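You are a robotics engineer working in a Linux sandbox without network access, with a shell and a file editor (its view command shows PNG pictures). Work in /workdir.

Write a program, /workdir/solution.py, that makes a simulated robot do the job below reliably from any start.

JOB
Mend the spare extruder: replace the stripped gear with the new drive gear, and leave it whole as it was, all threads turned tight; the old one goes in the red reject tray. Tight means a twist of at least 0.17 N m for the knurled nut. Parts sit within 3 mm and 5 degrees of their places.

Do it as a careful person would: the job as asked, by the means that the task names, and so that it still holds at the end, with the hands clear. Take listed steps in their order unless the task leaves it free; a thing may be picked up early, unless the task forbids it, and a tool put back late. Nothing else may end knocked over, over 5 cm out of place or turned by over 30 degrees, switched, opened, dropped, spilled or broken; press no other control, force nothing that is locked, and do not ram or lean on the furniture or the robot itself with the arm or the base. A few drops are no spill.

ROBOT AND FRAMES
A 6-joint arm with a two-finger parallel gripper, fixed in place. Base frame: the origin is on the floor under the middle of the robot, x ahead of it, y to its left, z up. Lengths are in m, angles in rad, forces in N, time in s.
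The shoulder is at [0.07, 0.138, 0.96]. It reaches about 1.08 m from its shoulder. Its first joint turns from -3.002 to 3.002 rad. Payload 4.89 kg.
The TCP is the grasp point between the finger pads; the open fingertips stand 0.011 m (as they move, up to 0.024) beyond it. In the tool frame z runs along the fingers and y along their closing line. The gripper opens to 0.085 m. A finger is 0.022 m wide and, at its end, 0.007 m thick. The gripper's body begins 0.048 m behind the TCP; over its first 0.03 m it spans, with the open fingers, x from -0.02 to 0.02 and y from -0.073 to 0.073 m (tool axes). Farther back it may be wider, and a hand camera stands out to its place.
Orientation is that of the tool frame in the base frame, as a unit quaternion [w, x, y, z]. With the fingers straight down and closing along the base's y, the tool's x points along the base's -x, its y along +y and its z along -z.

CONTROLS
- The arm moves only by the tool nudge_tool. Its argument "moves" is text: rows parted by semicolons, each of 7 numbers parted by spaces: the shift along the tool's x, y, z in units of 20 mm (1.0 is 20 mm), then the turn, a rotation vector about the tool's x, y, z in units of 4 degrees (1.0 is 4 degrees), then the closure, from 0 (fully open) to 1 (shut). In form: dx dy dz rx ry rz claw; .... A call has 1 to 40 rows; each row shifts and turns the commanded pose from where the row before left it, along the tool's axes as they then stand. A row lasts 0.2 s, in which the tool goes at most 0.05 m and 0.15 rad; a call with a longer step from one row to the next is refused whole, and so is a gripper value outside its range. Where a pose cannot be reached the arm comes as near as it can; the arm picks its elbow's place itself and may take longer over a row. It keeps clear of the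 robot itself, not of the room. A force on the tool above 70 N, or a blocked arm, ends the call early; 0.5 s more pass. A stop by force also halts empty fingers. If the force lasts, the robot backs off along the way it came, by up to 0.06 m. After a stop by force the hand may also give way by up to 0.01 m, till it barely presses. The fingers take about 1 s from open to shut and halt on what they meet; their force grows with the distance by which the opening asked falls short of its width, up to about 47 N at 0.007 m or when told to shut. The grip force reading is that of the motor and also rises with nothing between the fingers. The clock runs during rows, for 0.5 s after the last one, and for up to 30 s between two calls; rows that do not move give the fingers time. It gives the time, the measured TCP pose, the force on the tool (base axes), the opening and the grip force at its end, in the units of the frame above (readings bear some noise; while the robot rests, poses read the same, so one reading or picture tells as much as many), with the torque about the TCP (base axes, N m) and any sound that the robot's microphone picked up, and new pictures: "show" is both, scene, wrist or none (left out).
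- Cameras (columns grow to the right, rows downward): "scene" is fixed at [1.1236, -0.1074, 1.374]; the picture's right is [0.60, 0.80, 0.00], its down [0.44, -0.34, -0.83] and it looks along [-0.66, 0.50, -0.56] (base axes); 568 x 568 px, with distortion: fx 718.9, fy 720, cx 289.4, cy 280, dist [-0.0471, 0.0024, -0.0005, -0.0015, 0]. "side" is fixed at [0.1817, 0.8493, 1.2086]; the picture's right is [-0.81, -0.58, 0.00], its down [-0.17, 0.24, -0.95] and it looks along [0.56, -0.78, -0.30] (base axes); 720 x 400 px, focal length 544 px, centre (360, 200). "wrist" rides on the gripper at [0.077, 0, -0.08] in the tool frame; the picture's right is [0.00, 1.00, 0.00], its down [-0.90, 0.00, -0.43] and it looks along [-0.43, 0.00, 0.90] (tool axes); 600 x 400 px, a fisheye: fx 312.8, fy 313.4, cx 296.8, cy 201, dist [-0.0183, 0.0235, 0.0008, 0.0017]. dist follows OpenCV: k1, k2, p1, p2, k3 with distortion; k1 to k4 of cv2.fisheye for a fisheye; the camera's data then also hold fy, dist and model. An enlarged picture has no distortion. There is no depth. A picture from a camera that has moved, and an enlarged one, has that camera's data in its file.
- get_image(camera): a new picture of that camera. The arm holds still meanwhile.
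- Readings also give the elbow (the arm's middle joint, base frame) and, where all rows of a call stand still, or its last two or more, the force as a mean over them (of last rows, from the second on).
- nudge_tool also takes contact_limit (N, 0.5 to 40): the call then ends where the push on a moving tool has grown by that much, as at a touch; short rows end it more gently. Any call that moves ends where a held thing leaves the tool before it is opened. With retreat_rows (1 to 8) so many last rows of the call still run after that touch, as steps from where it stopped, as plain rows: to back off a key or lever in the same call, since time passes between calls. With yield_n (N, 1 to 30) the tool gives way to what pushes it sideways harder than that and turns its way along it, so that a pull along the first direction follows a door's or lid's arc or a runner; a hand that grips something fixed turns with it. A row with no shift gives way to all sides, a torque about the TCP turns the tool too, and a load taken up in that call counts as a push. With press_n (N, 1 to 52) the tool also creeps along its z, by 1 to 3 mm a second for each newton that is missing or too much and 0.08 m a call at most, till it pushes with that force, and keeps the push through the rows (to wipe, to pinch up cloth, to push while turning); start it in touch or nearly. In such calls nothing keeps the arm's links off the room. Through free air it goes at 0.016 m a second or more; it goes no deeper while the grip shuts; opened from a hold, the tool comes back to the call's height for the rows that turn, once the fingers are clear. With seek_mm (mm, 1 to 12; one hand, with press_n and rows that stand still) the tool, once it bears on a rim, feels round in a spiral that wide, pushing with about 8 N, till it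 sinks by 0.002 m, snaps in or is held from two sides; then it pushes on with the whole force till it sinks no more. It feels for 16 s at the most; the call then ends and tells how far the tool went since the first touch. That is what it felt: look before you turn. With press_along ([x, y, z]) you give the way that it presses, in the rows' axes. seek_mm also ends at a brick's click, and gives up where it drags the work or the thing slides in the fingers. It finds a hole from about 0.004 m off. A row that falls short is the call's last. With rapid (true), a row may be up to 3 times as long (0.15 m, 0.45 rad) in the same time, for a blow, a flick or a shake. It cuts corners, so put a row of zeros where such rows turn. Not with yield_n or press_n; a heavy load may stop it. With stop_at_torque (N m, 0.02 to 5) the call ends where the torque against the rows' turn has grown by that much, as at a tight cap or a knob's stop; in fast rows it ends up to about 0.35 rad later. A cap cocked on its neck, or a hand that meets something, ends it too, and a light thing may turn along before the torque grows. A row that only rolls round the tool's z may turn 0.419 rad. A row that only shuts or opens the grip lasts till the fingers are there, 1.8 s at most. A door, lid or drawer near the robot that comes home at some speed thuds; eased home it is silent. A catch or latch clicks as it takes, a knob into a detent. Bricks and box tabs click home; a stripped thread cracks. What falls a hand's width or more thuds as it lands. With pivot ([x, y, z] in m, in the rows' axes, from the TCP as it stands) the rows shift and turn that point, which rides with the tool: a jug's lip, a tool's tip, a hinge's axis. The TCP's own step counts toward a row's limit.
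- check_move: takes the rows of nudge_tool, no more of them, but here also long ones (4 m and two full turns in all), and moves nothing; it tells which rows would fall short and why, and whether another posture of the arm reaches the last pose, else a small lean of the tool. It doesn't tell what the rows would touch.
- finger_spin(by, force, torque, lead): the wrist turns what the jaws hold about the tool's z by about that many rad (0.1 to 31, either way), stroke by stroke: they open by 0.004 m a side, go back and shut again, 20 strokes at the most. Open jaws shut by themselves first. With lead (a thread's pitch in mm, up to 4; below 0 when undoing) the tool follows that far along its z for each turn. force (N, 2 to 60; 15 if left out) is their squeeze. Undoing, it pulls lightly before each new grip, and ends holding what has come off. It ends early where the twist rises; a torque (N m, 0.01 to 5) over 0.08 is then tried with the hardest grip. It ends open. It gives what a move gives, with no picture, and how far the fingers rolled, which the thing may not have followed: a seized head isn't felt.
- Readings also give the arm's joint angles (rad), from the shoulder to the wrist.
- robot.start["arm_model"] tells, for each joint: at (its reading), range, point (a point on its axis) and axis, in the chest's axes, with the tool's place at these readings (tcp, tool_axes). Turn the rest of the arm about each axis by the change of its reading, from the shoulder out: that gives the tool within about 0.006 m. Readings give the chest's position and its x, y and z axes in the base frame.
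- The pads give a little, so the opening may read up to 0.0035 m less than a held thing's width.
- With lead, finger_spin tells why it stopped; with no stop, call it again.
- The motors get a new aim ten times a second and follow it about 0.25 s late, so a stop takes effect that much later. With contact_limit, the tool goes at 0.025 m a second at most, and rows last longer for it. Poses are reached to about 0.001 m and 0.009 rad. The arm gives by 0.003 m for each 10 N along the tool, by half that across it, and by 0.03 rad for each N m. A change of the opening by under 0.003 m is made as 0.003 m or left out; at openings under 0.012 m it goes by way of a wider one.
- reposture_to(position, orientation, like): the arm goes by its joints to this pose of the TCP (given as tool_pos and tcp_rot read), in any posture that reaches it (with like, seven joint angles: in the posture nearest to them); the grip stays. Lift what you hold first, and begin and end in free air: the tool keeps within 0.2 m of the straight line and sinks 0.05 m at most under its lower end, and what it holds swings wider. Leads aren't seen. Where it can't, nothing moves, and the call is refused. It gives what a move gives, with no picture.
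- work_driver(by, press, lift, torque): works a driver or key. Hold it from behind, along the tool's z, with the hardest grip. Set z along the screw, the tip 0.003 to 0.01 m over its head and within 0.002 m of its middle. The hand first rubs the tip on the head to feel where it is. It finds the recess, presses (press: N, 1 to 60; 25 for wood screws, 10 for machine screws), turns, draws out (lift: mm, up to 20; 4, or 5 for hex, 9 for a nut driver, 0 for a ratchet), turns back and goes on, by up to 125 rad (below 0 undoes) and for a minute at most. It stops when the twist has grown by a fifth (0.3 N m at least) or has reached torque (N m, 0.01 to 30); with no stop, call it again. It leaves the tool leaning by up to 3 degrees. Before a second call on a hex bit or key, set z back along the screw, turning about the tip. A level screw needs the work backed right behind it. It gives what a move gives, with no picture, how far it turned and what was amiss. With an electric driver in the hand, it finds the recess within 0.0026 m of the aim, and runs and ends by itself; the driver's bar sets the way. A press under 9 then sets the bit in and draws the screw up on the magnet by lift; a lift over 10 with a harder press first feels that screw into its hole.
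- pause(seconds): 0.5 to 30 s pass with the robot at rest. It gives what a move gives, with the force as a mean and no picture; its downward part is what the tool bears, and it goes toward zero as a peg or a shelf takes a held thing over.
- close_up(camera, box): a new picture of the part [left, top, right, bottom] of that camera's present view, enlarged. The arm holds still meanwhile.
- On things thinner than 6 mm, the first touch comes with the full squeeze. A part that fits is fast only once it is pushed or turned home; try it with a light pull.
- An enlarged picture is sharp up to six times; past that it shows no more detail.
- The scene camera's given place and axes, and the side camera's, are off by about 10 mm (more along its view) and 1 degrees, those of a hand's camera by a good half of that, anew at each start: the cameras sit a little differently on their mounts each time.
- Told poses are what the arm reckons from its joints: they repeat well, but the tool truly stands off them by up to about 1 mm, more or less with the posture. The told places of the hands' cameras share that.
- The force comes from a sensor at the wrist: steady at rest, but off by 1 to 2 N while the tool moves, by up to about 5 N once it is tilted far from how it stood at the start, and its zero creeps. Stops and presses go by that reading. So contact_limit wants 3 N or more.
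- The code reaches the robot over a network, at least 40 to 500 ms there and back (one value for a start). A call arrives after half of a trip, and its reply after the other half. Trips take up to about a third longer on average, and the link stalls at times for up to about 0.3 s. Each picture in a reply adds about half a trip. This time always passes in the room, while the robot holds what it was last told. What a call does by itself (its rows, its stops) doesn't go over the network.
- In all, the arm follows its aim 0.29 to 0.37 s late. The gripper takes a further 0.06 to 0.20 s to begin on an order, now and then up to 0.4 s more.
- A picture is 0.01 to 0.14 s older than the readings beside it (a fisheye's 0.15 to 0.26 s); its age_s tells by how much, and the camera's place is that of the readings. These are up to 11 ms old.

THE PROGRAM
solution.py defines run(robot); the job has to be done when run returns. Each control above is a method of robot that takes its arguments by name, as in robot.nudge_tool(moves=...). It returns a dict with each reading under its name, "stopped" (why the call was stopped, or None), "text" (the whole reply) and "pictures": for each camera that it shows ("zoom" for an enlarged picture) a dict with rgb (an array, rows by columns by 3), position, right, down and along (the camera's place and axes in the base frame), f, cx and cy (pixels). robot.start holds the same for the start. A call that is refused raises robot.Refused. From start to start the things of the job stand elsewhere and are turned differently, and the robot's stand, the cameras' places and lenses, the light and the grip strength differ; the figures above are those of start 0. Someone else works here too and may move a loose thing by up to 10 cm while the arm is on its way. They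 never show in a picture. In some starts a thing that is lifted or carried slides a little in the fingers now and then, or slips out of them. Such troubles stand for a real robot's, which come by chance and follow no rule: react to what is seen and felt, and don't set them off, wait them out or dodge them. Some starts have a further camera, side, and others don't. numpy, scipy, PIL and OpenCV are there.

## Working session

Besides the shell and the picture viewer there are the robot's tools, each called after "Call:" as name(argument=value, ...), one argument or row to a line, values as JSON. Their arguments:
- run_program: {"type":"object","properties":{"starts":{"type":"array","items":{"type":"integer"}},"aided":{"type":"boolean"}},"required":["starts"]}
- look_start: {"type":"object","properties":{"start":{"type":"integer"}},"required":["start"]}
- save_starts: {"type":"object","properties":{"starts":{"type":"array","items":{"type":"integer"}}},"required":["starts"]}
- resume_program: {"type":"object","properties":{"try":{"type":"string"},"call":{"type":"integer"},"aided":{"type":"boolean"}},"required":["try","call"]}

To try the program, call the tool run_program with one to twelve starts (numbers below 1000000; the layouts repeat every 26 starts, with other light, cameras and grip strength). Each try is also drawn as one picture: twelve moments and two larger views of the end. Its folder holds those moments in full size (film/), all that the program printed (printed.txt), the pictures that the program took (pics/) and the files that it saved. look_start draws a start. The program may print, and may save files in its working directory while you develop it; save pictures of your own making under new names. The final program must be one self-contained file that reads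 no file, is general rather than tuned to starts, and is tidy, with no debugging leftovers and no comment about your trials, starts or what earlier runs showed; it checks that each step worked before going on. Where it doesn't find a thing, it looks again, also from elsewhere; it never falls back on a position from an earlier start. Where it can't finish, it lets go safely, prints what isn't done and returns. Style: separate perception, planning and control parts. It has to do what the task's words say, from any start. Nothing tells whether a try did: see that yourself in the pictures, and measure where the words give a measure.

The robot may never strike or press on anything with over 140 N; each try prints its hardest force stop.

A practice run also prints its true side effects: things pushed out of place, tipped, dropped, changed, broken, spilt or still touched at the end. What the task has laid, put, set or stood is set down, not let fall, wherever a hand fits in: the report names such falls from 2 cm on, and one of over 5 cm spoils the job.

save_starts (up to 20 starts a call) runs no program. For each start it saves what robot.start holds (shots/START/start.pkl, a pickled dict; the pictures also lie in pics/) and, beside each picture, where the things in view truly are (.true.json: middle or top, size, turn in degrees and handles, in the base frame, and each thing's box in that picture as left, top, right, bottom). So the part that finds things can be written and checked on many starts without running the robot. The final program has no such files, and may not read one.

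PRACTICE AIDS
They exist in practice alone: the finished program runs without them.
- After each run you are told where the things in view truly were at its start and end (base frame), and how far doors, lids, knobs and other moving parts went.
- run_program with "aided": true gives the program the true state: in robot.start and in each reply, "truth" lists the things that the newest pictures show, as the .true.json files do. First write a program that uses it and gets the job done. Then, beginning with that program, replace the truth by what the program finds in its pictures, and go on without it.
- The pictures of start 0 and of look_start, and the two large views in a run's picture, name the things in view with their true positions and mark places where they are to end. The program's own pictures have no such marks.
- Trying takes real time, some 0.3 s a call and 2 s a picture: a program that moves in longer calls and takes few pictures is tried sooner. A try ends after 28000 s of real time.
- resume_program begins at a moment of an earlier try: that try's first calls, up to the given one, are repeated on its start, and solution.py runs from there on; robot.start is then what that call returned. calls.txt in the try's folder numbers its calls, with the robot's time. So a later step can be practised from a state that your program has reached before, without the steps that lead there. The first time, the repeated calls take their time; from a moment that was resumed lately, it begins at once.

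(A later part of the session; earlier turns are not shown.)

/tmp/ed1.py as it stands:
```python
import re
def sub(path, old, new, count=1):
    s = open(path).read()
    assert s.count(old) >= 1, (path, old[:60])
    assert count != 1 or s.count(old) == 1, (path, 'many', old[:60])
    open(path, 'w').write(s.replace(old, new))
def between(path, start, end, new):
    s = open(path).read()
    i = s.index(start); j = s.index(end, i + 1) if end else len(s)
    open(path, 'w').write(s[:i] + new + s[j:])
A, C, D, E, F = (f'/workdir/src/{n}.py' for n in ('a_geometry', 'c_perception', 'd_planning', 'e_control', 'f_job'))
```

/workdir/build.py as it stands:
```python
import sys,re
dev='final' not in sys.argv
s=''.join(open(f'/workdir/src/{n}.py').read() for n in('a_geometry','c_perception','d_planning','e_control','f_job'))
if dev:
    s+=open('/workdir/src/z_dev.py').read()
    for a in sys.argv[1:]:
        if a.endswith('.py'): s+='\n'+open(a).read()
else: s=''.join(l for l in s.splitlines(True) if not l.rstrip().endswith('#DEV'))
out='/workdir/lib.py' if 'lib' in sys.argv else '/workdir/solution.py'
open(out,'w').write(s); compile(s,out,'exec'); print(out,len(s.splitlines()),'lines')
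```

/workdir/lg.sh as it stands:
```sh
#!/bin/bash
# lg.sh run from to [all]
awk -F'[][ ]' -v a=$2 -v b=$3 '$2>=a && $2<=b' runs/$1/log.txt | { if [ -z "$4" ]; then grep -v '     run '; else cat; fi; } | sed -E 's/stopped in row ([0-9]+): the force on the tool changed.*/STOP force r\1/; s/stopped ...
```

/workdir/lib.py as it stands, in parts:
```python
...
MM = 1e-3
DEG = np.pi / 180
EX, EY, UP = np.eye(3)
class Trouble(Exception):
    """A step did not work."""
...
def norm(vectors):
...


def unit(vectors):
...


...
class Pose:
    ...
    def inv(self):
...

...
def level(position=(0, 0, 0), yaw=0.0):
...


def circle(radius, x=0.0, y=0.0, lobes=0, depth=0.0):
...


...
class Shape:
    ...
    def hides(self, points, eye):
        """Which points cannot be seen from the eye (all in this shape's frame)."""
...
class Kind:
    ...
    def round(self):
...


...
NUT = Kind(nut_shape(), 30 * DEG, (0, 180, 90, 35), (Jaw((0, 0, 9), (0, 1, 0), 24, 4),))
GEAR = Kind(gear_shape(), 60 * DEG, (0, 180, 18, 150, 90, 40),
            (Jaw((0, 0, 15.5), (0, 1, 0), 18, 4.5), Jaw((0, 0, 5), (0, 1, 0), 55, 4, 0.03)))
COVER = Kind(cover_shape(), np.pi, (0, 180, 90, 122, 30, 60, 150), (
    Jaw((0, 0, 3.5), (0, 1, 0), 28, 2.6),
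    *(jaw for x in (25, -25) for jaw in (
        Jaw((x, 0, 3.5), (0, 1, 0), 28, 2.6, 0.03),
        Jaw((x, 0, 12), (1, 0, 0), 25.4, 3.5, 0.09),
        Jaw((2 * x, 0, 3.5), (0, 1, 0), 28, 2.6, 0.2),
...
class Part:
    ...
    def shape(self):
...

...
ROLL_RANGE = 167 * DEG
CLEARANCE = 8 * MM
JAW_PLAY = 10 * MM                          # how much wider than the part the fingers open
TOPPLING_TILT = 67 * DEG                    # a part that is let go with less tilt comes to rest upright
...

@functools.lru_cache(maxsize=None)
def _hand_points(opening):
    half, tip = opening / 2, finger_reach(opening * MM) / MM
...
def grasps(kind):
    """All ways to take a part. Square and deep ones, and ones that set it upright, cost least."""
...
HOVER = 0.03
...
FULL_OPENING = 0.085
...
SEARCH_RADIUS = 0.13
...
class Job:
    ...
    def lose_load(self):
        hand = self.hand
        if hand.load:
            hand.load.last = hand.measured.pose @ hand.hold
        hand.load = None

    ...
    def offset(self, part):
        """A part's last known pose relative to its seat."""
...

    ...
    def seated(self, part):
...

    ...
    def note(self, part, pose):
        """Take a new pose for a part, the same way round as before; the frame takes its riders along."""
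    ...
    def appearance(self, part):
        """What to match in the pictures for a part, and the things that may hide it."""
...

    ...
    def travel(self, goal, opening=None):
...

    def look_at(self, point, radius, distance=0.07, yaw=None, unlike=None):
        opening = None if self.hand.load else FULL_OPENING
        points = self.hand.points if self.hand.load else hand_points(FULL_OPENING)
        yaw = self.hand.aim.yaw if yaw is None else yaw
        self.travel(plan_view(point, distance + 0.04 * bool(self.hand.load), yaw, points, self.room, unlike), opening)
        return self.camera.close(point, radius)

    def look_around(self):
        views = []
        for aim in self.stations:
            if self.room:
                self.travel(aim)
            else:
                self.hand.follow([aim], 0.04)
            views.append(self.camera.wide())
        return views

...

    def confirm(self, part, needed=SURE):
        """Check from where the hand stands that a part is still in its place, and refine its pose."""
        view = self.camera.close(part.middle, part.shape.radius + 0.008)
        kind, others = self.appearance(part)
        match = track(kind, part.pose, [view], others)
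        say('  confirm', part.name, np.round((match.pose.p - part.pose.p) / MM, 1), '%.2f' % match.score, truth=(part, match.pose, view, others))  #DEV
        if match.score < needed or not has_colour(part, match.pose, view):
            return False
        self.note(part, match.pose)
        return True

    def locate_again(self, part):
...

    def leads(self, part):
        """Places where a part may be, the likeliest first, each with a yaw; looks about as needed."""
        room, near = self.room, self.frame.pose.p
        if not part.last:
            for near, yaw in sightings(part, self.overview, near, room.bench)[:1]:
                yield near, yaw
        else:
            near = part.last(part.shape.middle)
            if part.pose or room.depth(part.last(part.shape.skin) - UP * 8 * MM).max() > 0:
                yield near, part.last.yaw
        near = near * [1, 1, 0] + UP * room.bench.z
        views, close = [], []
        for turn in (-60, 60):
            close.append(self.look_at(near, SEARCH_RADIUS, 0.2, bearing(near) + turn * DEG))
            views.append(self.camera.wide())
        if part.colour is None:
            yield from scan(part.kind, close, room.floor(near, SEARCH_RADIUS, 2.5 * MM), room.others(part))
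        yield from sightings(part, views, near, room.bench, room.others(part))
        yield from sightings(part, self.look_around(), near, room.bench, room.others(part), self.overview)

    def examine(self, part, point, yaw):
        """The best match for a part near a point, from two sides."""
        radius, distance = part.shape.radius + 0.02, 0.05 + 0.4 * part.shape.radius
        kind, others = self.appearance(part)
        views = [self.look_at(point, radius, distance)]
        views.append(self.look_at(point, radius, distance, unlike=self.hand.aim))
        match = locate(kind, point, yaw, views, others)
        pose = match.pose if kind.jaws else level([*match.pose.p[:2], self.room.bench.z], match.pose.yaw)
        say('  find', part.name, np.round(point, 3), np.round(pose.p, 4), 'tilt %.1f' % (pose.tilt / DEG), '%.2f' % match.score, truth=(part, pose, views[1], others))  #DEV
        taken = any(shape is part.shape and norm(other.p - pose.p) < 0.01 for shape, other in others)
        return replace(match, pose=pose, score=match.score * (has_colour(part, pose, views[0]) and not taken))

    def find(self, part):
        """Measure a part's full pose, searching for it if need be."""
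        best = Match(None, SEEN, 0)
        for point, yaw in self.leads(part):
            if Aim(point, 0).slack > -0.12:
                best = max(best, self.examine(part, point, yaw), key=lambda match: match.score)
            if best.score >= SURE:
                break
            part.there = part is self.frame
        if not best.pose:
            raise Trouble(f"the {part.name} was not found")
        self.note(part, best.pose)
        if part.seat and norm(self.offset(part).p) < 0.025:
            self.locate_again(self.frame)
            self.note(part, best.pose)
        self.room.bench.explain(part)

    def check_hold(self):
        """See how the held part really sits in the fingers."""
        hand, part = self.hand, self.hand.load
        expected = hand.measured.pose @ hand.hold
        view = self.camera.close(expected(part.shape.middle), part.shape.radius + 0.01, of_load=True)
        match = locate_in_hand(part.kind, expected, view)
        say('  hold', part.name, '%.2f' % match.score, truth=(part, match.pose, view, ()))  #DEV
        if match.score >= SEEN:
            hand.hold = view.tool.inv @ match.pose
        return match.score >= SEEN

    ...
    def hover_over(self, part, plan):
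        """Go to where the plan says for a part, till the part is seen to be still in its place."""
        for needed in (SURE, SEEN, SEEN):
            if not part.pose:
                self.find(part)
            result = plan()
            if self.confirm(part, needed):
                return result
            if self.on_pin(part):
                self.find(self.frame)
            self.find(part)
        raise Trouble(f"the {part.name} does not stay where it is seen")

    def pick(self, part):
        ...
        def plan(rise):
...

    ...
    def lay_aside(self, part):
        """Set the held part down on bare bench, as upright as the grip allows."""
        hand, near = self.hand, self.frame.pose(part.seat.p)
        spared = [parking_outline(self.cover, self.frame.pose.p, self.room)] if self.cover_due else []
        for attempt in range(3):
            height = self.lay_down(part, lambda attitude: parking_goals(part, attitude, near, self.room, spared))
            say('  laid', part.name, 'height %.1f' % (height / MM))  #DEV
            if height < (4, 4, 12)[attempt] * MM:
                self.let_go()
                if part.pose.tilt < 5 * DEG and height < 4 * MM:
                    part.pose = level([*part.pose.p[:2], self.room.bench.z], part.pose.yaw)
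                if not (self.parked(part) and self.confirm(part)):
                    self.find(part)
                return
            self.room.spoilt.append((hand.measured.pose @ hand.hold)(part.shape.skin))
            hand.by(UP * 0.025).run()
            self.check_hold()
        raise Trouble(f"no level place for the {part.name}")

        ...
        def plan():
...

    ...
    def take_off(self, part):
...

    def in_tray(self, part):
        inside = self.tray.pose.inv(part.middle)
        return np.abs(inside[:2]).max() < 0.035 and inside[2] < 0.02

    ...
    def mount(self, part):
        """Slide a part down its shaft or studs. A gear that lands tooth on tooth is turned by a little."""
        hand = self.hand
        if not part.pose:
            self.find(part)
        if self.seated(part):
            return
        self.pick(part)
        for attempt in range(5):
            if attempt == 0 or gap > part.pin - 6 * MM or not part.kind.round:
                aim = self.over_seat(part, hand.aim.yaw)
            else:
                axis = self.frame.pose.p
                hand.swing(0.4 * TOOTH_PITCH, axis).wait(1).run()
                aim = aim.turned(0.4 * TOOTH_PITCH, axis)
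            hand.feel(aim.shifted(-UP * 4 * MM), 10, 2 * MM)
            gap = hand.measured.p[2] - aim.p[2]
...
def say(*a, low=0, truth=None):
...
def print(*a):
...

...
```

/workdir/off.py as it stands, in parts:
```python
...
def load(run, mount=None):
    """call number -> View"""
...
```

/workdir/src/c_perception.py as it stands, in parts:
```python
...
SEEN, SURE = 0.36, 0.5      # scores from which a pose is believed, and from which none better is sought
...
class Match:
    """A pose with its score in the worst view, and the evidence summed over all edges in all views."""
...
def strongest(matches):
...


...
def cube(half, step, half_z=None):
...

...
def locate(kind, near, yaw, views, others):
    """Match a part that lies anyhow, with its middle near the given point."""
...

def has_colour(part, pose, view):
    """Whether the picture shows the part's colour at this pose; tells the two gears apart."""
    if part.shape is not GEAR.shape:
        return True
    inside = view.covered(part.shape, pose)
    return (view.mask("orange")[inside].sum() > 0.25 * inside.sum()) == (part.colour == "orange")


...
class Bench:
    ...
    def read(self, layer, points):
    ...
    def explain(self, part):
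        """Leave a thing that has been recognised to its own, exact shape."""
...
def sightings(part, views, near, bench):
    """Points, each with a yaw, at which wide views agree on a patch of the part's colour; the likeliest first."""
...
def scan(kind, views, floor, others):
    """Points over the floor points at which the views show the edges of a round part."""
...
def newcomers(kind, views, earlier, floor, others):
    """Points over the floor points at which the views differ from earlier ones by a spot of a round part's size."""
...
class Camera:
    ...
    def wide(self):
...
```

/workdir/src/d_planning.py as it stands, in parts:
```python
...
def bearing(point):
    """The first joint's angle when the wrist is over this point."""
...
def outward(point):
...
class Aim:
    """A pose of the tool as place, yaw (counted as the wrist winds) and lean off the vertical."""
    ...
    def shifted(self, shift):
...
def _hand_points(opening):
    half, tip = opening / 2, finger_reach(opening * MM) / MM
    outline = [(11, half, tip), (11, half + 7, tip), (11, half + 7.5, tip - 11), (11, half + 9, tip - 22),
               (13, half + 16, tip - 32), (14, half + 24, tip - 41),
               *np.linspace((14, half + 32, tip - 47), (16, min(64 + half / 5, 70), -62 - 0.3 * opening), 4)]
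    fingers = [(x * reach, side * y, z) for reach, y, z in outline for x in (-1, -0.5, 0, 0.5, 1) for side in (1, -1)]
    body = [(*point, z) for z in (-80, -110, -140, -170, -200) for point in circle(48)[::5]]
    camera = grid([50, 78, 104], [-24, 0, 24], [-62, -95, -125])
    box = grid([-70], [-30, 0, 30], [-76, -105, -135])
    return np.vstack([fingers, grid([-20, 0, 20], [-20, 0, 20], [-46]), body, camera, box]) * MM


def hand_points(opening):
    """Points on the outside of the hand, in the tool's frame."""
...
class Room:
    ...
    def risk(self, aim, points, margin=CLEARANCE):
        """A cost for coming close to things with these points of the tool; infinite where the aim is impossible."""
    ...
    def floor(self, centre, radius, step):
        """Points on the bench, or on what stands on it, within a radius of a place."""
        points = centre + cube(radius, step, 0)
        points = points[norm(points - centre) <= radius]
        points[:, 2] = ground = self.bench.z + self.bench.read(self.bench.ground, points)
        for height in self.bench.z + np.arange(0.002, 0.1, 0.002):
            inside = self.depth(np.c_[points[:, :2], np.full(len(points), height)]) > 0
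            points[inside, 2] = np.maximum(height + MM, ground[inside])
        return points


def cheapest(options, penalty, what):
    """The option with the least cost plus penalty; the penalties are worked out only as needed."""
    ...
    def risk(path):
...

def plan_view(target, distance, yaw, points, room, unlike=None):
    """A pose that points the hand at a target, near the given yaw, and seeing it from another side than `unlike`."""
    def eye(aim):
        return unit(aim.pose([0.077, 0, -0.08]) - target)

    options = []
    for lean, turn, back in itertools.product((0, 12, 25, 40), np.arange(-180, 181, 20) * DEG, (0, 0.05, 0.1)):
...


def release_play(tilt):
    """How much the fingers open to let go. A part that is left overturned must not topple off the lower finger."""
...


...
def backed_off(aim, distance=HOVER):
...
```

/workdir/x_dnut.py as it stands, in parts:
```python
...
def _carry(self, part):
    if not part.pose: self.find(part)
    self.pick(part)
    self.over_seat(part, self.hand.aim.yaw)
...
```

```bash
cd /workdir && python3 - <<'E'
exec(open('/tmp/ed1.py').read())
between(F,"    def look_at(self, point","    def look_around(self)",'''    def look_at(self, point, radius, distance, yaw=None, unlike=None, blinds=()):
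        opening = None if self.hand.load else FULL_OPENING
        points = self.hand.points if self.hand.load else hand_points(FULL_OPENING)
        yaw = self.hand.aim.yaw if yaw is None else yaw
        distance += 0.04 * bool(self.hand.load)
        self.travel(plan_view(point, distance, yaw, points, self.room, unlike, blinds), opening)
        return self.camera.close(point, radius)

''')
between(F,"        near = near * [1, 1, 0] + UP * room.bench.z\n","    def check_hold(self)",'''        near = near * [1, 1, 0] + UP * room.bench.z
        views, others = [], room.others(part)
        for turn in (-60, 60):
            close = self.look_at(near, SEARCH_RADIUS, 0.2, bearing(near) + turn * DEG)
            views.append(self.camera.wide() if part.colour else close)
        if part.colour:
            yield from sightings(part, views, near, room.bench)
            yield from sightings(part, self.look_around(), near, room.bench)
        else:
            yield from scan(part.kind, views, room.floor(near, SEARCH_RADIUS, 2.5 * MM), others)
            yield from newcomers(part.kind, self.look_around(), self.overview, room.floor(near, 0.5, 4 * MM), others)

    def examine(self, part, point, yaw):
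        """The best match for a part near a point, from two sides."""
        radius, distance = part.shape.radius + 0.02, 0.05 + 0.4 * part.shape.radius
        kind, others = self.appearance(part)
        views = [self.look_at(point, radius, distance, blinds=others)]
        views.append(self.look_at(point, radius, distance, unlike=self.hand.aim, blinds=others))
        match = locate(kind, point, yaw, views, others)
        if match.evidence > 0 and match.score < SURE:
            match = strongest([match, locate(kind, match.pose(kind.shape.middle), match.pose.yaw, views, others)])
        pose = match.pose if kind.jaws else level([*match.pose.p[:2], self.room.bench.z], match.pose.yaw)
        say('  find', part.name, np.round(point, 3), np.round(pose.p, 4), 'tilt %.1f' % (pose.tilt / DEG), '%.2f' % match.score, truth=(part, pose, views[1], others))  #DEV
        taken = any(shape is part.shape and norm(other.p - pose.p) < 0.01 for shape, other in others)
        possible = match.evidence > 20 and not taken and has_colour(part, pose, views[0])
        return replace(match, pose=pose, score=match.score * possible)

    def find(self, part):
        """Measure a part's full pose, searching for it if need be."""
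        best = Match(None, SEEN, 0)
        for point, yaw in self.leads(part):
            if Aim(point, 0).slack > -0.12:
                best = max(best, self.examine(part, point, yaw), key=lambda match: match.score)
            if best.pose and best.score >= sure_from(part.kind, best.pose):
                break
            part.there = part is self.frame
        if not best.pose:
            raise Trouble(f"the {part.name} was not found")
        self.note(part, best.pose)
        if part.seat and norm(self.offset(part).p) < 0.025:
            self.locate_again(self.frame)
            self.note(part, best.pose)
        self.room.bench.explain(part)

''')
sub(F,'''    def confirm(self, part, needed=SURE):''','''    def confirm(self, part, leniently=False):''')
sub(F,'''        if match.score < needed or not has_colour(part, match.pose, view):
''','''        needed = SEEN if leniently else sure_from(kind, part.pose)
        if match.score < needed or not has_colour(part, match.pose, view):
''')
sub(F,'''        for needed in (SURE, SEEN, SEEN):
            if not part.pose:
                self.find(part)
            result = plan()
            if self.confirm(part, needed):''','''        for attempt in range(3):
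            if not part.pose:
                self.find(part)
            result = plan()
            if self.confirm(part, leniently=attempt > 0):''')
sub(C,'''def has_colour(part, pose, view):''','''def sure_from(kind, pose):
    """The score from which no better match is sought. A nut on its side mirrors the bench, so its edges are faint."""
    return SEEN if kind is NUT and abs(pose.R[2, 2]) < 0.7 else SURE


def has_colour(part, pose, view):''')
between(D,"def plan_view(","def release_play(",'''def plan_view(target, distance, yaw, points, room, unlike=None, blinds=()):
    """A pose that points the hand at a target, near the given yaw.

    It sees the target past the (shape, pose) blinds, and from another side than the pose `unlike` does."""
    around = target + np.c_[circle(10)[::5], np.zeros(8)] * MM

    def eye(aim):
        return aim.pose([0.077, 0, -0.08])

    def penalty(aim):
        hidden = sum(shape.hides(pose.inv(around), pose.inv(eye(aim))).mean() for shape, pose in blinds)
        return 0.4 * hidden + sum(room.risk(aim.shifted(UP * rise * MM), points) for rise in (-6, 0, 16, 30))

    options = []
    for lean, turn, back in itertools.product((0, 12, 25, 40), np.arange(-180, 181, 20) * DEG, (0, 0.025, 0.05, 0.1)):
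        aim = backed_off(Aim(target, yaw + turn, np.cross(-UP, outward(target)) * lean * DEG), distance + back)
        if unlike is None or unit(eye(aim) - target) @ unit(eye(unlike) - target) < np.cos(24 * DEG):
            options.append((0.05 * abs(turn) + 0.2 * lean * DEG + 2 * back, aim))
    return cheapest(options, penalty, "look at the place")


''')
sub(D,'''    outline = [(11, half, tip), (11, half + 7, tip), (11, half + 7.5, tip - 11), (11, half + 9, tip - 22),
''','''    outline = [*((11, half, tip - back) for back in (27, 18, 9, 0)),
               (11, half + 7, tip), (11, half + 7.5, tip - 11), (11, half + 9, tip - 22),
''')
sub(D,'''        points = centre + cube(radius, step, 0)
        points = points[norm(points - centre) <= radius]
''','''        points = centre + cube(radius, step, 0)
        points = points[(norm(points - centre) <= radius) & self.bench.read(self.bench.reach, points)]
''') if 0 else None
E
grep -n "backed_off\|^HOVER" src/d_planning.py | head -4; grep -n "def locate(" -A10 src/c_perception.py; grep -n "look_at" src/*.py
```

```text
221:        aim = backed_off(Aim(target, yaw + turn, np.cross(-UP, outward(target)) * lean * DEG), distance + back)
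290:HOVER = 0.03
293:def backed_off(aim, distance=HOVER):
312:                total += room.risk(backed_off(aim, distance), hand_points(grasp.opening), 2 * MM)
314:def locate(kind, near, yaw, views, others):
315-    """Match a part that lies anyhow, with its middle near the given point."""
316-    matches = []
317-    for roll in kind.rolls:
318-        guesses = [pose.shifted(near - pose(kind.shape.middle)) for pose in attitudes(kind, roll, yaw)]
319-        matches.append(best_match(kind.shape, guesses, cube(12 * MM, 3 * MM), 2 * MM, views, FREE, others))
320-        say('    roll', roll, 'tilt %.0f' % (matches[-1].pose.tilt / DEG), '%.2f %.0f' % (matches[-1].score, matches[-1].evidence))  #DEV
321-        if len(matches) >= 2 and strongest(matches).score > SURE:
322-            break
323-    return strongest(matches)
324-
src/f_job.py:169:    def look_at(self, point, radius, distance, yaw=None, unlike=None, blinds=()):
src/f_job.py:271:            close = self.look_at(near, SEARCH_RADIUS, 0.2, bearing(near) + turn * DEG)
src/f_job.py:284:        views = [self.look_at(point, radius, distance, blinds=others)]
src/f_job.py:285:        views.append(self.look_at(point, radius, distance, unlike=self.hand.aim, blinds=others))
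```

```bash
cd /workdir && python3 - <<'E'
exec(open('/tmp/ed1.py').read())
sub(D,'''        return 0.4 * hidden + sum(room.risk(aim.shifted(UP * rise * MM), points) for rise in (-6, 0, 16, 30))
''','''        return 0.4 * hidden + 2 * room.risk(aim, swept)
''')
sub(D,'''    around = target + np.c_[circle(10)[::5], np.zeros(8)] * MM
''','''    around = target + np.c_[circle(10)[::5], np.zeros(8)] * MM
    swept = np.vstack([points + UP * ahead * MM for ahead in (5, 0, -15, -30)])
''')
sub(D,'''HOVER = 0.03


def backed_off(aim, distance=HOVER):
    return aim.shifted(-aim.pose.R[:, 2] * distance)


''','')
sub(D,'''@functools.lru_cache(maxsize=None)
def _hand_points''','''def backed_off(aim, distance=HOVER):
    return aim.shifted(-aim.pose.R[:, 2] * distance)


@functools.lru_cache(maxsize=None)
def _hand_points''')
sub(D,'''CLEARANCE = 8 * MM
''','''CLEARANCE, HOVER = 8 * MM, 30 * MM
''')
sub(D,'''        points = points[norm(points - centre) <= radius]
''','''        points = points[norm(points - centre) <= np.where(self.bench.read(self.bench.extent, points), radius, step)]
''')
between(F,"    def look_at(self, point","    def look_around(self)",'''    def face(self, point, distance, yaw=None, unlike=None, blinds=()):
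        """Bring the hand's camera to bear on a point."""
        opening = None if self.hand.load else FULL_OPENING
        points = self.hand.points if self.hand.load else hand_points(FULL_OPENING)
        yaw = self.hand.aim.yaw if yaw is None else yaw
        distance += 0.04 * bool(self.hand.load)
        self.travel(plan_view(point, distance, yaw, points, self.room, unlike, blinds), opening)

''')
sub(F,'''            close = self.look_at(near, SEARCH_RADIUS, 0.2, bearing(near) + turn * DEG)
            views.append(self.camera.wide() if part.colour else close)
''','''            self.face(near, 0.2, bearing(near) + turn * DEG)
            views.append(self.camera.wide() if part.colour else self.camera.close(near, SEARCH_RADIUS))
''')
sub(F,'''        radius, distance = part.shape.radius + 0.02, 0.05 + 0.4 * part.shape.radius
        kind, others = self.appearance(part)
        views = [self.look_at(point, radius, distance, blinds=others)]
        views.append(self.look_at(point, radius, distance, unlike=self.hand.aim, blinds=others))
''','''        kind, others = self.appearance(part)
        views = []
        for _ in range(2):
            self.face(point, 0.05 + 0.4 * part.shape.radius, unlike=self.hand.aim if views else None, blinds=others)
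            views.append(self.camera.close(point, part.shape.radius + 0.02))
''')
sub(F,'''        if self.seated(part):
            return
        self.pick(part)
''','''        if self.seated(part):
            return
        self.fetch(part)
''')
sub(F,'''        hand = self.hand
        self.pick(nut)
''','''        hand = self.hand
        self.fetch(nut)
''')
sub(F,'''    def in_tray(self, part):''','''    def fetch(self, part):
        """Pick up a part that is to be fitted; one that has tipped over is first stood up on the bench."""
        if part.pose.tilt > 30 * DEG:
            self.take_off(part)
        self.pick(part)

    def in_tray(self, part):''')
E
sed -i 's/    self.pick(part)/    self.fetch(part)/' x_dnut.py; python3 build.py lib; python3 t15.py; python3 - <<'E'
from off import *
import time
for k in (NUT,GEAR,COVER):
    t=time.time(); g=grasps(k); print(len(g),min(x.cost for x in g),time.time()-t)
E
python3 build.py x_drop.py x_dnut.py
```

```text
/workdir/lib.py 2262 lines
[-39.7  70.7  -0.1]
up 70 w 25 cost 0.09 lean 0 risk 0.00 2.8s
up 82 w 28 cost 0.00 lean 0 risk 0.01 0.0s
up 110 w 28 cost 0.00 lean 0 risk 0.00 0.0s
inv 70 w 28 cost 2.73 lean 0 risk 0.00 0.2s
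inv 82 w 28 cost 2.53 lean 0 risk 0.00 0.1s
inv 110 w 28 cost 2.53 lean 0 risk 0.00 0.1s
side 70 w 17 cost 0.77 lean 0 risk 0.01 0.8s
side 82 w 25 cost 0.63 lean 10 risk 0.01 0.5s
side 110 w 25 cost 0.63 lean 10 risk 0.01 0.5s
side2 70 w 25 cost 0.63 lean 10 risk 0.01 0.0s
side2 82 w 25 cost 0.63 lean 10 risk 0.01 0.0s
side2 110 w 17 cost 0.77 lean 0 risk 0.00 0.0s
lean 70 no way to take the gear cover 0.9s
lean 82 w 26 cost 2.23 lean 0 risk 0.00 0.6s
lean 110 w 7 cost 1.03 lean 37 risk 0.02 0.4s
lean2 70 no way to take the gear cover 0.9s
lean2 82 w 26 cost 2.23 lean 0 risk 0.02 0.3s
lean2 110 w 26 cost 2.23 lean 0 risk 0.00 0.2s
0.0256 2.304425266311746 1.4833123786623945
[ 0.00013251 -0.03828554 -0.01423066] [-1.99999111e-02 -5.13554012e-05 -3.02892124e-05] [ 0. -0.  0.] 1.2610633373260498
16740 0.0 0.4395887851715088
18480 0.0 0.5997297763824463
6296 0.0 2.6772215366363525
/workdir/solution.py 2298 lines
```

Call:
run_program(
  starts=[130,132,133,134,135,136],
  aided=true,
)

```text
start 130: the program ran to its end; ended at 1059 s after 458 calls; force stops 0; side effects: none; picture: runs/042_start130/film.png
truly, at the start (base frame, m): spare extruder middle [0.771, 0.255, 0.868], turned -110.0 degrees; motor pinion middle [0.786, 0.287, 0.889], turned -92.0 degrees; new drive gear middle [0.64, 0.49, 0.839], turned -1.0 degrees; gear cover middle [0.774, 0.253, 0.91], turned -110.0 degrees; knurled nut middle [0.795, 0.31, 0.916], turned -110.0 degrees; knurled nut middle [0.754, 0.197, 0.916], turned -110.0 degrees; stripped gear middle [0.774, 0.253, 0.89], turned -110.0 degrees; red reject tray top [0.604, 0.357, 0.824], turned -45.0 degrees
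truly, at the end (base frame, m): spare extruder middle [0.771, 0.255, 0.868], turned -110.0 degrees; motor pinion middle [0.786, 0.287, 0.889], turned -92.0 degrees; new drive gear middle [0.64, 0.49, 0.839], turned -1.0 degrees; gear cover middle [0.774, 0.254, 0.91], turned -110.0 degrees; knurled nut middle [0.804, 0.409, 0.827], turned -128.0 degrees; knurled nut middle [0.915, 0.11, 0.827], turned -61.0 degrees; stripped gear middle [0.774, 0.254, 0.89], turned -110.0 degrees; red reject tray top [0.604, 0.357, 0.824], turned -45.0 degrees; spray bottle trigger middle [0.702, 0.631, 1.0], turned to -0.0 degrees (shut 0.0, open 20.0); dryer plug middle [0.886, 0.54, 0.867], turned -45.0 degrees; alcohol spray bottle middle [0.728, 0.615, 0.932], turned -31.0 degrees; printer plug middle [0.967, 0.459, 0.867], turned -45.0 degrees; parts board middle [0.687, 0.475, 0.829], turned -38.0 degrees; red reject tray middle [0.604, 0.357, 0.832], turned -45.0 degrees; lamp plug middle [1.048, 0.377, 0.867], turned -45.0 degrees; failed print middle [0.905, 0.722, 1.11], turned 111.0 degrees
truly, parts that move: lamp head turns from 0 (shut) to 60 (open) degrees: -0 at the start, -0 to -0 on the way, -0 at the end; spray bottle trigger turns from 0 (shut) to 20 (open) degrees: -0 at the start, -0 to -0 on the way, -0 at the end; lamp neck turns from 0 (shut) to 50 (open) degrees: -0.1 at the start, -0.1 to -0.1 on the way, -0.1 at the end
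[91] While trying to take off the first knurled nut: injected at 0.29
[146] While trying to take off the second knurled nut: injected at 0.24
[197] While trying to carry the first knurled nut: injected at 0.41
[248] While trying to carry the second knurled nut: injected at 0.53
[300] While trying to carry the first knurled nut: injected at 0.63
[407] While trying to carry the second knurled nut: injected at 0.88
[458] The extruder is mended.

start 132: the program ran to its end; ended at 886 s after 448 calls; force stops 0; side effects: none; picture: runs/042_start132/film.png
truly, at the start (base frame, m): spare extruder middle [0.831, 0.191, 0.868], turned -52.0 degrees; motor pinion middle [0.812, 0.222, 0.889], turned -34.0 degrees; new drive gear middle [0.897, 0.311, 0.83], turned -180.0 degrees; gear cover middle [0.834, 0.193, 0.91], turned -52.0 degrees; knurled nut middle [0.797, 0.24, 0.916], turned -52.0 degrees; knurled nut middle [0.871, 0.146, 0.916], turned -52.0 degrees; stripped gear middle [0.834, 0.193, 0.89], turned -52.0 degrees; red reject tray top [0.64, 0.322, 0.824], turned -45.0 degrees
truly, at the end (base frame, m): spare extruder middle [0.831, 0.191, 0.868], turned -52.0 degrees; motor pinion middle [0.811, 0.221, 0.889], turned -34.0 degrees; new drive gear middle [0.897, 0.311, 0.83], turned -180.0 degrees; gear cover middle [0.833, 0.193, 0.91], turned -52.0 degrees; knurled nut middle [0.722, 0.264, 0.827], turned -140.0 degrees; knurled nut middle [0.922, 0.055, 0.827], turned -69.0 degrees; stripped gear middle [0.834, 0.193, 0.89], turned -52.0 degrees; red reject tray top [0.64, 0.322, 0.824], turned -45.0 degrees; lamp head middle [1.169, 0.095, 0.977], turned to -0.0 degrees (shut 0.0, open 60.0); lamp neck middle [1.258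, 0.014, 0.986], turned to -0.1 degrees (shut 0.0, open 50.0); lamp plug middle [1.084, 0.342, 0.867], turned -45.0 degrees; printer plug middle [1.003, 0.423, 0.867], turned -45.0 degrees
truly, parts that move: lamp head turns from 0 (shut) to 60 (open) degrees: -0 at the start, -0 to -0 on the way, -0 at the end; spray bottle trigger turns from 0 (shut) to 20 (open) degrees: -0 at the start, -0 to -0 on the way, -0 at the end; lamp neck turns from 0 (shut) to 50 (open) degrees: -0.1 at the start, -0.1 to -0.1 on the way, -0.1 at the end
[87] While trying to take off the first knurled nut: injected at 0.54
[141] While trying to take off the second knurled nut: injected at 0.20
[189] While trying to carry the first knurled nut: injected at 0.85
[247] While trying to carry the second knurled nut: injected at 0.66
[347] While trying to carry the first knurled nut: injected at 1.00
[400] While trying to carry the second knurled nut: injected at 0.92
[448] The extruder is mended.

start 133: the program ran to its end; ended at 1957 s after 985 calls; force stops 0; side effects: none; picture: runs/042_start133/film.png
truly, at the start (base frame, m): spare extruder middle [0.883, 0.164, 0.868], turned -52.0 degrees; motor pinion middle [0.863, 0.194, 0.889], turned -34.0 degrees; new drive gear middle [0.852, 0.334, 0.83], turned 42.0 degrees; gear cover middle [0.885, 0.166, 0.91], turned -52.0 degrees; knurled nut middle [0.848, 0.213, 0.916], turned -52.0 degrees; knurled nut middle [0.923, 0.119, 0.916], turned -52.0 degrees; stripped gear middle [0.885, 0.166, 0.89], turned -52.0 degrees; red reject tray top [0.711, 0.322, 0.824], turned -45.0 degrees
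truly, at the end (base frame, m): spare extruder middle [0.885, 0.164, 0.868], turned -51.0 degrees; motor pinion middle [0.864, 0.194, 0.889], turned -33.0 degrees; new drive gear middle [0.852, 0.334, 0.83], turned 42.0 degrees; gear cover middle [0.887, 0.166, 0.91], turned -51.0 degrees; knurled nut middle [0.832, 0.254, 0.832], turned -49.0 degrees; knurled nut middle [0.947, 0.03, 0.827], turned 19.0 degrees; stripped gear middle [0.887, 0.166, 0.89], turned -51.0 degrees; red reject tray top [0.707, 0.325, 0.824], turned -46.0 degrees; red reject tray middle [0.707, 0.325, 0.832], turned -46.0 degrees; parts board middle [0.81, 0.421, 0.829], turned -45.0 degrees; spray bottle trigger middle [0.808, 0.596, 1.0], turned to -0.0 degrees (shut 0.0, open 20.0); alcohol spray bottle middle [0.834, 0.58, 0.932], turned -31.0 degrees; dryer plug middle [0.992, 0.504, 0.867], turned -45.0 degrees
truly, parts that move: lamp head turns from 0 (shut) to 60 (open) degrees: -0 at the start, -0 to -0 on the way, -0 at the end; spray bottle trigger turns from 0 (shut) to 20 (open) degrees: -0 at the start, -0 to -0 on the way, -0 at the end
[90] While trying to take off the first knurled nut: injected at 0.31
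[215] While trying to take off the second knurled nut: injected at 0.35
[335] While trying to carry the first knurled nut: injected at 0.84
[433] While trying to carry the second knurled nut: injected at 0.42
[487] While trying to carry the first knurled nut: injected at 0.61
[571] While trying to carry the first knurled nut: the first knurled nut was not found
[650] While trying to carry the first knurled nut: the first knurled nut was not found
[733] While trying to carry the first knurled nut: the first knurled nut was not found
[815] While trying to carry the first knurled nut: the first knurled nut was not found
[899] While trying to carry the first knurled nut: the first knurled nut was not found
[982] While trying to carry the first knurled nut: the first knurled nut was not found
[985] Not done: carry the first knurled nut; arm; carry the second knurled nut

start 134: the program ran to its end; ended at 1342 s after 682 calls; force stops 0; side effects: none; picture: runs/042_start134/film.png
truly, at the start (base frame, m): spare extruder middle [0.793, 0.301, 0.868], turned -34.0 degrees; motor pinion middle [0.765, 0.324, 0.889], turned -16.0 degrees; new drive gear middle [0.603, 0.446, 0.841], turned 51.0 degrees; gear cover middle [0.795, 0.304, 0.91], turned -34.0 degrees; knurled nut middle [0.745, 0.338, 0.916], turned -34.0 degrees; knurled nut middle [0.844, 0.27, 0.916], turned -34.0 degrees; stripped gear middle [0.795, 0.304, 0.89], turned -34.0 degrees; red reject tray top [0.569, 0.322, 0.824], turned -45.0 degrees; caliper slider middle [0.324, 0.863, 0.83], slid to -0.0 (shut 0.0, open 0.13); printed panel middle [0.424, 0.813, 0.83], turned -52.0 degrees; sanding block middle [0.506, 0.711, 0.835], turned 67.0 degrees; filament curl middle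 [0.262, 0.912, 0.827], turned -165.0 degrees
truly, at the end (base frame, m): spare extruder middle [0.792, 0.301, 0.868], turned -34.0 degrees; motor pinion middle [0.765, 0.324, 0.889], turned -16.0 degrees; new drive gear middle [0.603, 0.446, 0.841], turned 51.0 degrees; gear cover middle [0.795, 0.303, 0.91], turned -34.0 degrees; knurled nut middle [0.694, 0.268, 0.832], turned -33.0 degrees; knurled nut middle [0.754, 0.178, 0.827], turned 113.0 degrees; stripped gear middle [0.794, 0.304, 0.89], turned -34.0 degrees; red reject tray top [0.569, 0.322, 0.824], turned -45.0 degrees; red reject tray middle [0.569, 0.322, 0.832], turned -45.0 degrees; parts board middle [0.633, 0.455, 0.829], turned -55.0 degrees; spray bottle trigger middle [0.667, 0.596, 1.0], turned to -0.0 degrees (shut 0.0, open 20.0); dryer plug middle [0.851, 0.504, 0.867], turned -45.0 degrees; printer plug middle [0.932, 0.423, 0.867], turned -45.0 degrees; alcohol spray bottle middle [0.693, 0.58, 0.932], turned -31.0 degrees; lamp plug middle [1.013, 0.342, 0.867], turned -45.0 degrees
truly, parts that move: caliper slider slides from 0 (shut) to 130 (open) mm: -0 at the start, -0 to -0 on the way, -0 at the end; lamp head turns from 0 (shut) to 60 (open) degrees: -0 at the start, -0 to -0 on the way, -0 at the end; spray bottle trigger turns from 0 (shut) to 20 (open) degrees: -0 at the start, -0 to -0 on the way, -0 at the end; lamp switch turns from -12 (shut) to 12 (open) degrees: -12 at the start, -12 to -12 on the way, -12 at the end
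[84] While trying to take off the first knurled nut: injected at 0.24
[157] While trying to take off the second knurled nut: injected at 0.58
[207] While trying to carry the first knurled nut: injected at 0.74
[315] While trying to carry the second knurled nut: injected at 0.41
[409] While trying to carry the first knurled nut: injected at 0.67
[465] While trying to carry the first knurled nut: the first knurled nut does not stay where it is seen
[506] While trying to carry the first knurled nut: the first knurled nut does not stay where it is seen
[550] While trying to carry the first knurled nut: the first knurled nut does not stay where it is seen
[590] While trying to carry the first knurled nut: the first knurled nut does not stay where it is seen
[635] While trying to carry the first knurled nut: the first knurled nut does not stay where it is seen
[677] While trying to carry the first knurled nut: the first knurled nut does not stay where it is seen
[682] Not done: carry the first knurled nut; arm; carry the second knurled nut

start 135: the program ran to its end; ended at 1626 s after 694 calls; force stops 0; side effects: none; picture: runs/042_start135/film.png
truly, at the start (base frame, m): spare extruder middle [0.763, 0.195, 0.868], turned -20.0 degrees; motor pinion middle [0.73, 0.211, 0.889], turned -2.0 degrees; new drive gear middle [0.722, 0.505, 0.841], turned -78.0 degrees; gear cover middle [0.764, 0.198, 0.91], turned -20.0 degrees; knurled nut middle [0.707, 0.219, 0.916], turned -20.0 degrees; knurled nut middle [0.82, 0.177, 0.916], turned -20.0 degrees; stripped gear middle [0.764, 0.198, 0.89], turned -20.0 degrees; red reject tray top [0.498, 0.393, 0.824], turned -45.0 degrees
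truly, at the end (base frame, m): spare extruder middle [0.763, 0.195, 0.868], turned -20.0 degrees; motor pinion middle [0.73, 0.21, 0.889], turned -2.0 degrees; new drive gear middle [0.722, 0.505, 0.841], turned -78.0 degrees; gear cover middle [0.764, 0.198, 0.91], turned -20.0 degrees; knurled nut middle [0.633, 0.287, 0.827], turned -68.0 degrees; knurled nut middle [1.135, 0.323, 0.832], turned -158.0 degrees; stripped gear middle [0.764, 0.198, 0.89], turned -20.0 degrees; red reject tray top [0.498, 0.393, 0.824], turned -45.0 degrees; red reject tray middle [0.498, 0.393, 0.832], turned -45.0 degrees; parts board middle [0.705, 0.477, 0.829], turned -56.0 degrees; printer plug middle [0.861, 0.494, 0.867], turned -45.0 degrees; dryer plug middle [0.78, 0.575, 0.867], turned -45.0 degrees; spray bottle trigger middle [0.596, 0.667, 1.0], turned to -0.0 degrees (shut 0.0, open 20.0); lamp plug middle [0.942, 0.413, 0.867], turned -45.0 degrees; alcohol spray bottle middle [0.622, 0.651, 0.932], turned -31.0 degrees; lamp head middle [1.028, 0.166, 0.977], turned to -0.0 degrees (shut 0.0, open 60.0)
truly, parts that move: lamp head turns from 0 (shut) to 60 (open) degrees: -0 at the start, -0 to -0 on the way, -0 at the end; lamp neck turns from 0 (shut) to 50 (open) degrees: -0.1 at the start, -0.1 to -0.1 on the way, -0.1 at the end; spray bottle trigger turns from 0 (shut) to 20 (open) degrees: -0 at the start, -0 to -0 on the way, -0 at the end
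[90] While trying to take off the first knurled nut: injected at 0.36
[220] While trying to take off the second knurled nut: injected at 0.18
[304] While trying to take off the second knurled nut: the second knurled nut was not found
[383] While trying to take off the second knurled nut: the second knurled nut was not found
[457] While trying to take off the second knurled nut: the second knurled nut was not found
[531] While trying to take off the second knurled nut: the second knurled nut was not found
[611] While trying to take off the second knurled nut: the second knurled nut was not found
[688] While trying to take off the second knurled nut: the second knurled nut was not found
[694] Not done: take off the second knurled nut; arm; carry the first knurled nut; arm; carry the second knurled nut; arm; carry the first knurled nut; arm;

start 136: the program ran to its end; ended at 1389 s after 655 calls; force stops 0; side effects: none; picture: runs/042_start136/film.png
truly, at the start (base frame, m): spare extruder middle [0.738, 0.403, 0.868], turned -37.0 degrees; motor pinion middle [0.712, 0.428, 0.889], turned -19.0 degrees; new drive gear middle [0.641, 0.306, 0.83], turned -48.0 degrees; gear cover middle [0.741, 0.406, 0.91], turned -37.0 degrees; knurled nut middle [0.693, 0.442, 0.916], turned -37.0 degrees; knurled nut middle [0.788, 0.37, 0.916], turned -37.0 degrees; stripped gear middle [0.741, 0.406, 0.89], turned -37.0 degrees; red reject tray top [0.528, 0.377, 0.824], turned -45.0 degrees; red reject tray middle [0.528, 0.377, 0.832], turned -45.0 degrees
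truly, at the end (base frame, m): spare extruder middle [0.726, 0.421, 0.868], turned -50.0 degrees; motor pinion middle [0.705, 0.451, 0.889], turned -35.0 degrees; new drive gear middle [0.641, 0.306, 0.83], turned -48.0 degrees; gear cover middle [0.729, 0.423, 0.91], turned -50.0 degrees; knurled nut middle [0.528, 0.598, 0.827], turned 154.0 degrees; knurled nut middle [0.799, 0.208, 0.827], turned 53.0 degrees; stripped gear middle [0.728, 0.423, 0.89], turned -50.0 degrees; red reject tray top [0.528, 0.377, 0.824], turned -45.0 degrees; lamp head middle [1.028, 0.166, 0.977], turned to -0.0 degrees (shut 0.0, open 60.0); lamp plug middle [0.943, 0.412, 0.867], turned -45.0 degrees; lamp neck middle [1.116, 0.084, 0.986], turned to -0.1 degrees (shut 0.0, open 50.0); printer plug middle [0.861, 0.494, 0.867], turned -45.0 degrees; red reject tray middle [0.528, 0.377, 0.832], turned -45.0 degrees; dryer plug middle [0.78, 0.575, 0.867], turned -45.0 degrees; desk lamp middle [1.125, 0.098, 0.882], turned -45.0 degrees; masking tape middle [1.096, 0.53, 1.112], turned -45.0 degrees
truly, parts that move: lamp head turns from 0 (shut) to 60 (open) degrees: -0 at the start, -0 to -0 on the way, -0 at the end; spray bottle trigger turns from 0 (shut) to 20 (open) degrees: -0 at the start, -0 to -0 on the way, -0 at the end; lamp neck turns from 0 (shut) to 50 (open) degrees: -0.1 at the start, -0.1 to -0.1 on the way, -0.1 at the end
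[89] While trying to take off the first knurled nut: injected at 0.29
[208] While trying to take off the second knurled nut: injected at 0.23
[276] While trying to carry the first knurled nut: injected at 0.50
[371] While trying to carry the second knurled nut: injected at 0.74
[463] While trying to carry the first knurled nut: injected at 0.95
[565] While trying to carry the second knurled nut: injected at 0.60
[655] The extruder is mended.
```

```bash
cd /workdir && python3 - <<'E'
import pickle,numpy as np
for s,name in ((136,'spare extruder'),(133,'red reject tray'),(133,'spare extruder')):
    V=pickle.load(open(f'runs/042_start{s}/views.pkl','rb')); last=None; lc=0
    for v in V:
        for t in v['truth'] or []:
            if t['name']==name and 'centre' in t:
                c=np.r_[t['centre'],t['yaw']/1000]
                if last is not None and np.linalg.norm(c-last)>0.0015: print(s,name,lc,'->',v['call'],c)
                last=c; lc=v['call']
E
```

```text
136 spare extruder 301 -> 305 [ 0.739  0.404  0.87  -0.037]
136 spare extruder 305 -> 309 [ 0.726  0.421  0.868 -0.05 ]
133 red reject tray 391 -> 399 [ 0.707  0.325  0.832 -0.046]
```

```bash
cd /workdir && ./lg.sh 042_start136 296 312 all | grep -v " roll "; echo; ./lg.sh 042_start133 383 400 all | grep -v " roll "; python3 - <<'E'
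import cv2,numpy as np,glob
L=sorted(f for f in glob.glob('runs/042_start136/fit*.jpg') if 296<=int(f[-7:-4])<=312)+sorted(f for f in glob.glob('runs/042_start133/fit*.jpg') if 385<=int(f[-7:-4])<=400)
ims=[cv2.resize(cv2.imread(f),(480,480)) for f in L][:8]
while len(ims)<8: ims.append(ims[0]*0)
cv2.imwrite('v/m.jpg',np.vstack([np.hstack(ims[k:k+4]) for k in (0,4)]))
E
```

```text
[296 698.5] run 3 698.5 [0.6838, 0.3496, 0.8807] e [ 0.3 -0.2 -0.1] yaw 19.7 F [0.1, -0.2, 0.0] Tz 0.0 w 0.0848 0.0 
[297 698.5] find first nut [0.694 0.355 0.827] [0.7007 0.3573 0.8323] tilt 90.0 0.52 true-seen [ 0.3 -0.5 -0.2] tilt 90 yaw 87.0
[298 702.2] run 1 702.2 [0.6838, 0.3496, 0.8807] e [ 0.3 -0.2 -0.1] yaw 19.7 F [-0.1, 0.0, 0.0] Tz 0.0 w 0.0343 0.1 
[299 704.8] run 8 704.8 [0.6692, 0.3461, 0.8936] e [-0.3 -0.2 0.2] yaw -5.2 F [-0.3, 0.5, -1.1] Tz -0.03 w 0.0343 0.0 
[300 706.9] run 6 {'cl': 6.0} 706.9 [0.6694, 0.3461, 0.8788] e [-0.1 -0.2 0.4] yaw -5.1 F [-0.2, 0.5, -0.7] Tz -0.02 w 0.0343 0.1 
[301 706.9] confirm first nut [ 0.2 -0.1 0. ] 0.61 true-seen [ 0.2 -0.4 -0.2] tilt 90 yaw 87.0
[301 706.9] grasp first nut w 0.024 cost 0.45 lean 25 yaw -5 
[302 709.8] run 8 {'cl': 8} 709.8 [0.6801, 0.3536, 0.8511] e [-0.2 0.5 -0.1] yaw -5.1 F [-0.4, 0.1, -0.2] Tz -0.01 w 0.0343 0.1 
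[303 711.5] run 2 711.5 [0.6799, 0.3535, 0.8512] e [-0.4 0.4 0. ] yaw -5.1 F [-1.0, -1.0, -0.2] Tz -0.01 w 0.0238 41.6 
[304 713.5] run 5 {'cl': 12} 713.5 [0.6801, 0.3533, 0.8646] e [-0.2 0.2 -2.6] yaw -5.2 F [-1.0, -0.1, -9.1] Tz 0.0 w 0.0238 41.5 
[305 713.5] in hand: firm [-0.05 0.18 -0. ] 0.54 slid [0.2 0.14 0.05] tip 5.7 0.69 
[305 713.5] hold first nut 0.69 true-seen [ 0.2 0.1 -0.6] tilt 84 yaw 88.0
[306 721.0] run 20 721.0 [0.5069, 0.5606, 0.8974] e [-0.2 -0.5 1.2] yaw -95.0 F [-0.1, 0.2, -0.4] Tz 0.0 w 0.0238 41.5 
[307 723.7] run 9 {'cl': 6.0} 723.7 [0.5068, 0.5604, 0.8677] e [-0.3 -0.7 1.5] yaw -95.0 F [0.3, 0.6, -0.8] Tz 0.04 w 0.0238 42.0 
[308 725.2] run 3 725.2 [0.5079, 0.5614, 0.866] e [ 0.8 0.3 -0.2] yaw -94.8 F [-0.2, 0.6, -0.7] Tz -0.02 w 0.0238 42.0 
[309 725.2] in hand: firm [ 0.88 -0.13 0.02] 0.62 slid [ 0.58 -0.2 0.72] tip 3.6 0.68 
[309 725.2] hold first nut 0.62 true-seen [-0.4 0.5 -0.8] tilt 1 yaw 3.0
[310 728.2] run 7 {'cl': 5} 728.2 [0.508, 0.5613, 0.8475] e [0.8 0.6 0.1] yaw -94.8 F [0.1, 0.4, -0.3] Tz 0.02 w 0.0238 41.6 
[311 730.4] run 17 {'cl': 4} 730.4 [0.5077, 0.5611, 0.8445] e [ 0.5 0.4 13.1] yaw -94.8 F [-0.1, 0.4, 0.9] Tz 0.0 w 0.0238 41.5 STOP force r7
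[311 730.4] laid first nut height 1.1 
[312 732.3] run 3 732.3 [0.5078, 0.5611, 0.8445] e [0.6 0.4 0. ] yaw -95.0 F [-0.1, 0.5, -0.1] Tz 0.01 w 0.0337 0.2 

[383 839.2] run 3 839.2 [0.8106, 0.2796, 0.8717] e [-0.6 0.2 -0.7] yaw -123.5 F [-0.4, 1.0, 0.3] Tz 0.05 w 0.0346 0.1 
[384 839.2] confirm first nut [-1.1 -1.5 0. ] 0.58 true-seen [1.5 1.7 1.7] tilt 90 yaw -34.0
[384 839.2] grasp first nut w 0.024 cost 0.28 lean 29 yaw -124 
[385 841.9] run 8 {'cl': 8} 841.9 [0.8022, 0.2663, 0.8453] e [ 0.1 0.4 -0.8] yaw -123.6 F [-1.4, 0.7, 0.2] Tz 0.1 w 0.0346 0.0 
[386 843.5] run 2 843.5 [0.8022, 0.2663, 0.8456] e [ 0.1 0.4 -0.5] yaw -123.6 F [-1.2, 1.0, 1.3] Tz 0.11 w 0.0236 45.6 
[387 845.2] run 5 {'cl': 12} 845.2 [0.8022, 0.2662, 0.8611] e [ 0.1 0.3 -1. ] yaw -123.6 F [-1.1, 1.1, -0.5] Tz 0.09 w 0.0236 45.7 
[388 845.2] in hand: firm [-0.17 0.08 -0. ] 0.67 slid [ 1.7 0.03 -2.4 ] tip -1.1 0.73 
[388 845.2] hold first nut 0.67 true-seen [1.6 1.9 1.1] tilt 90 yaw -34.0
[389 848.9] run 11 848.9 [0.7893, 0.2543, 0.8652] e [0.3 0.2 0.2] yaw -136.0 F [1.7, -0.1, 1.2] Tz 0.03 w 0.0236 45.4 
[390 850.7] run 5 {'cl': 6.0} 850.7 [0.7858, 0.2516, 0.8657] e [-0.3 0.2 -0.2] yaw -138.7 F [1.4, -1.0, 0.8] Tz 0.11 w 0.0236 45.9 
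[391 850.7] in hand: firm [ 0.45 -0.34 0.02] 0.62 slid [ 2.34 -0.5 -2.56] tip -1.2 0.70 
[391 850.7] hold first nut 0.62 true-seen [ 0.2 -0.9 3.3] tilt 6 yaw -115.0
[392 853.4] run 7 {'cl': 5} 853.4 [0.7856, 0.2514, 0.8475] e [-0.5 0.4 -0. ] yaw -138.7 F [1.8, -1.1, 2.0] Tz 0.15 w 0.0236 46.3 
[393 856.1] run 17 {'cl': 4} 856.1 [0.7858, 0.2514, 0.8421] e [-0.3 0.4 10.6] yaw -138.7 F [1.7, -0.6, 2.6] Tz 0.1 w 0.0236 46.0 STOP force r11
[393 856.1] laid first nut height -1.4 
[394 857.9] run 3 857.9 [0.7858, 0.2514, 0.8421] e [-0.3 0.4 0. ] yaw -138.7 F [1.2, -0.9, 1.5] Tz 0.11 w 0.0334 0.1 
[395 859.9] run 6 859.9 [0.767, 0.2351, 0.859] e [-0.6 0.3 -0.3] yaw -138.7 F [2.2, -0.2, 1.4] Tz 0.09 w 0.0334 0.1 
[396 861.7] run 1 861.7 [0.7671, 0.2351, 0.859] e [-0.5 0.3 -0.3] yaw -138.7 F [2.4, -0.2, 1.5] Tz 0.11 w 0.0851 0.0 
[397 866.4] run 19 866.4 [0.7958, 0.2605, 0.8955] e [ 0. -0.2 -0. ] yaw -78.8 F [-0.6, 0.4, 0.6] Tz -0.03 w 0.0851 0.2 
[398 868.4] run 6 {'cl': 6.0} 868.4 [0.7958, 0.2606, 0.88] e [ 0. -0.1 -0.5] yaw -78.8 F [-0.2, 0.5, 0.2] Tz -0.02 w 0.0851 0.1 
[400 871.4] run 10 {'cl': 6.0} 871.4 [0.7957, 0.2606, 0.881] e [-0.1 -0.1 0.5] yaw -18.6 F [-0.7, -0.3, 0.7] Tz -0.01 w 0.0851 0.1 
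```

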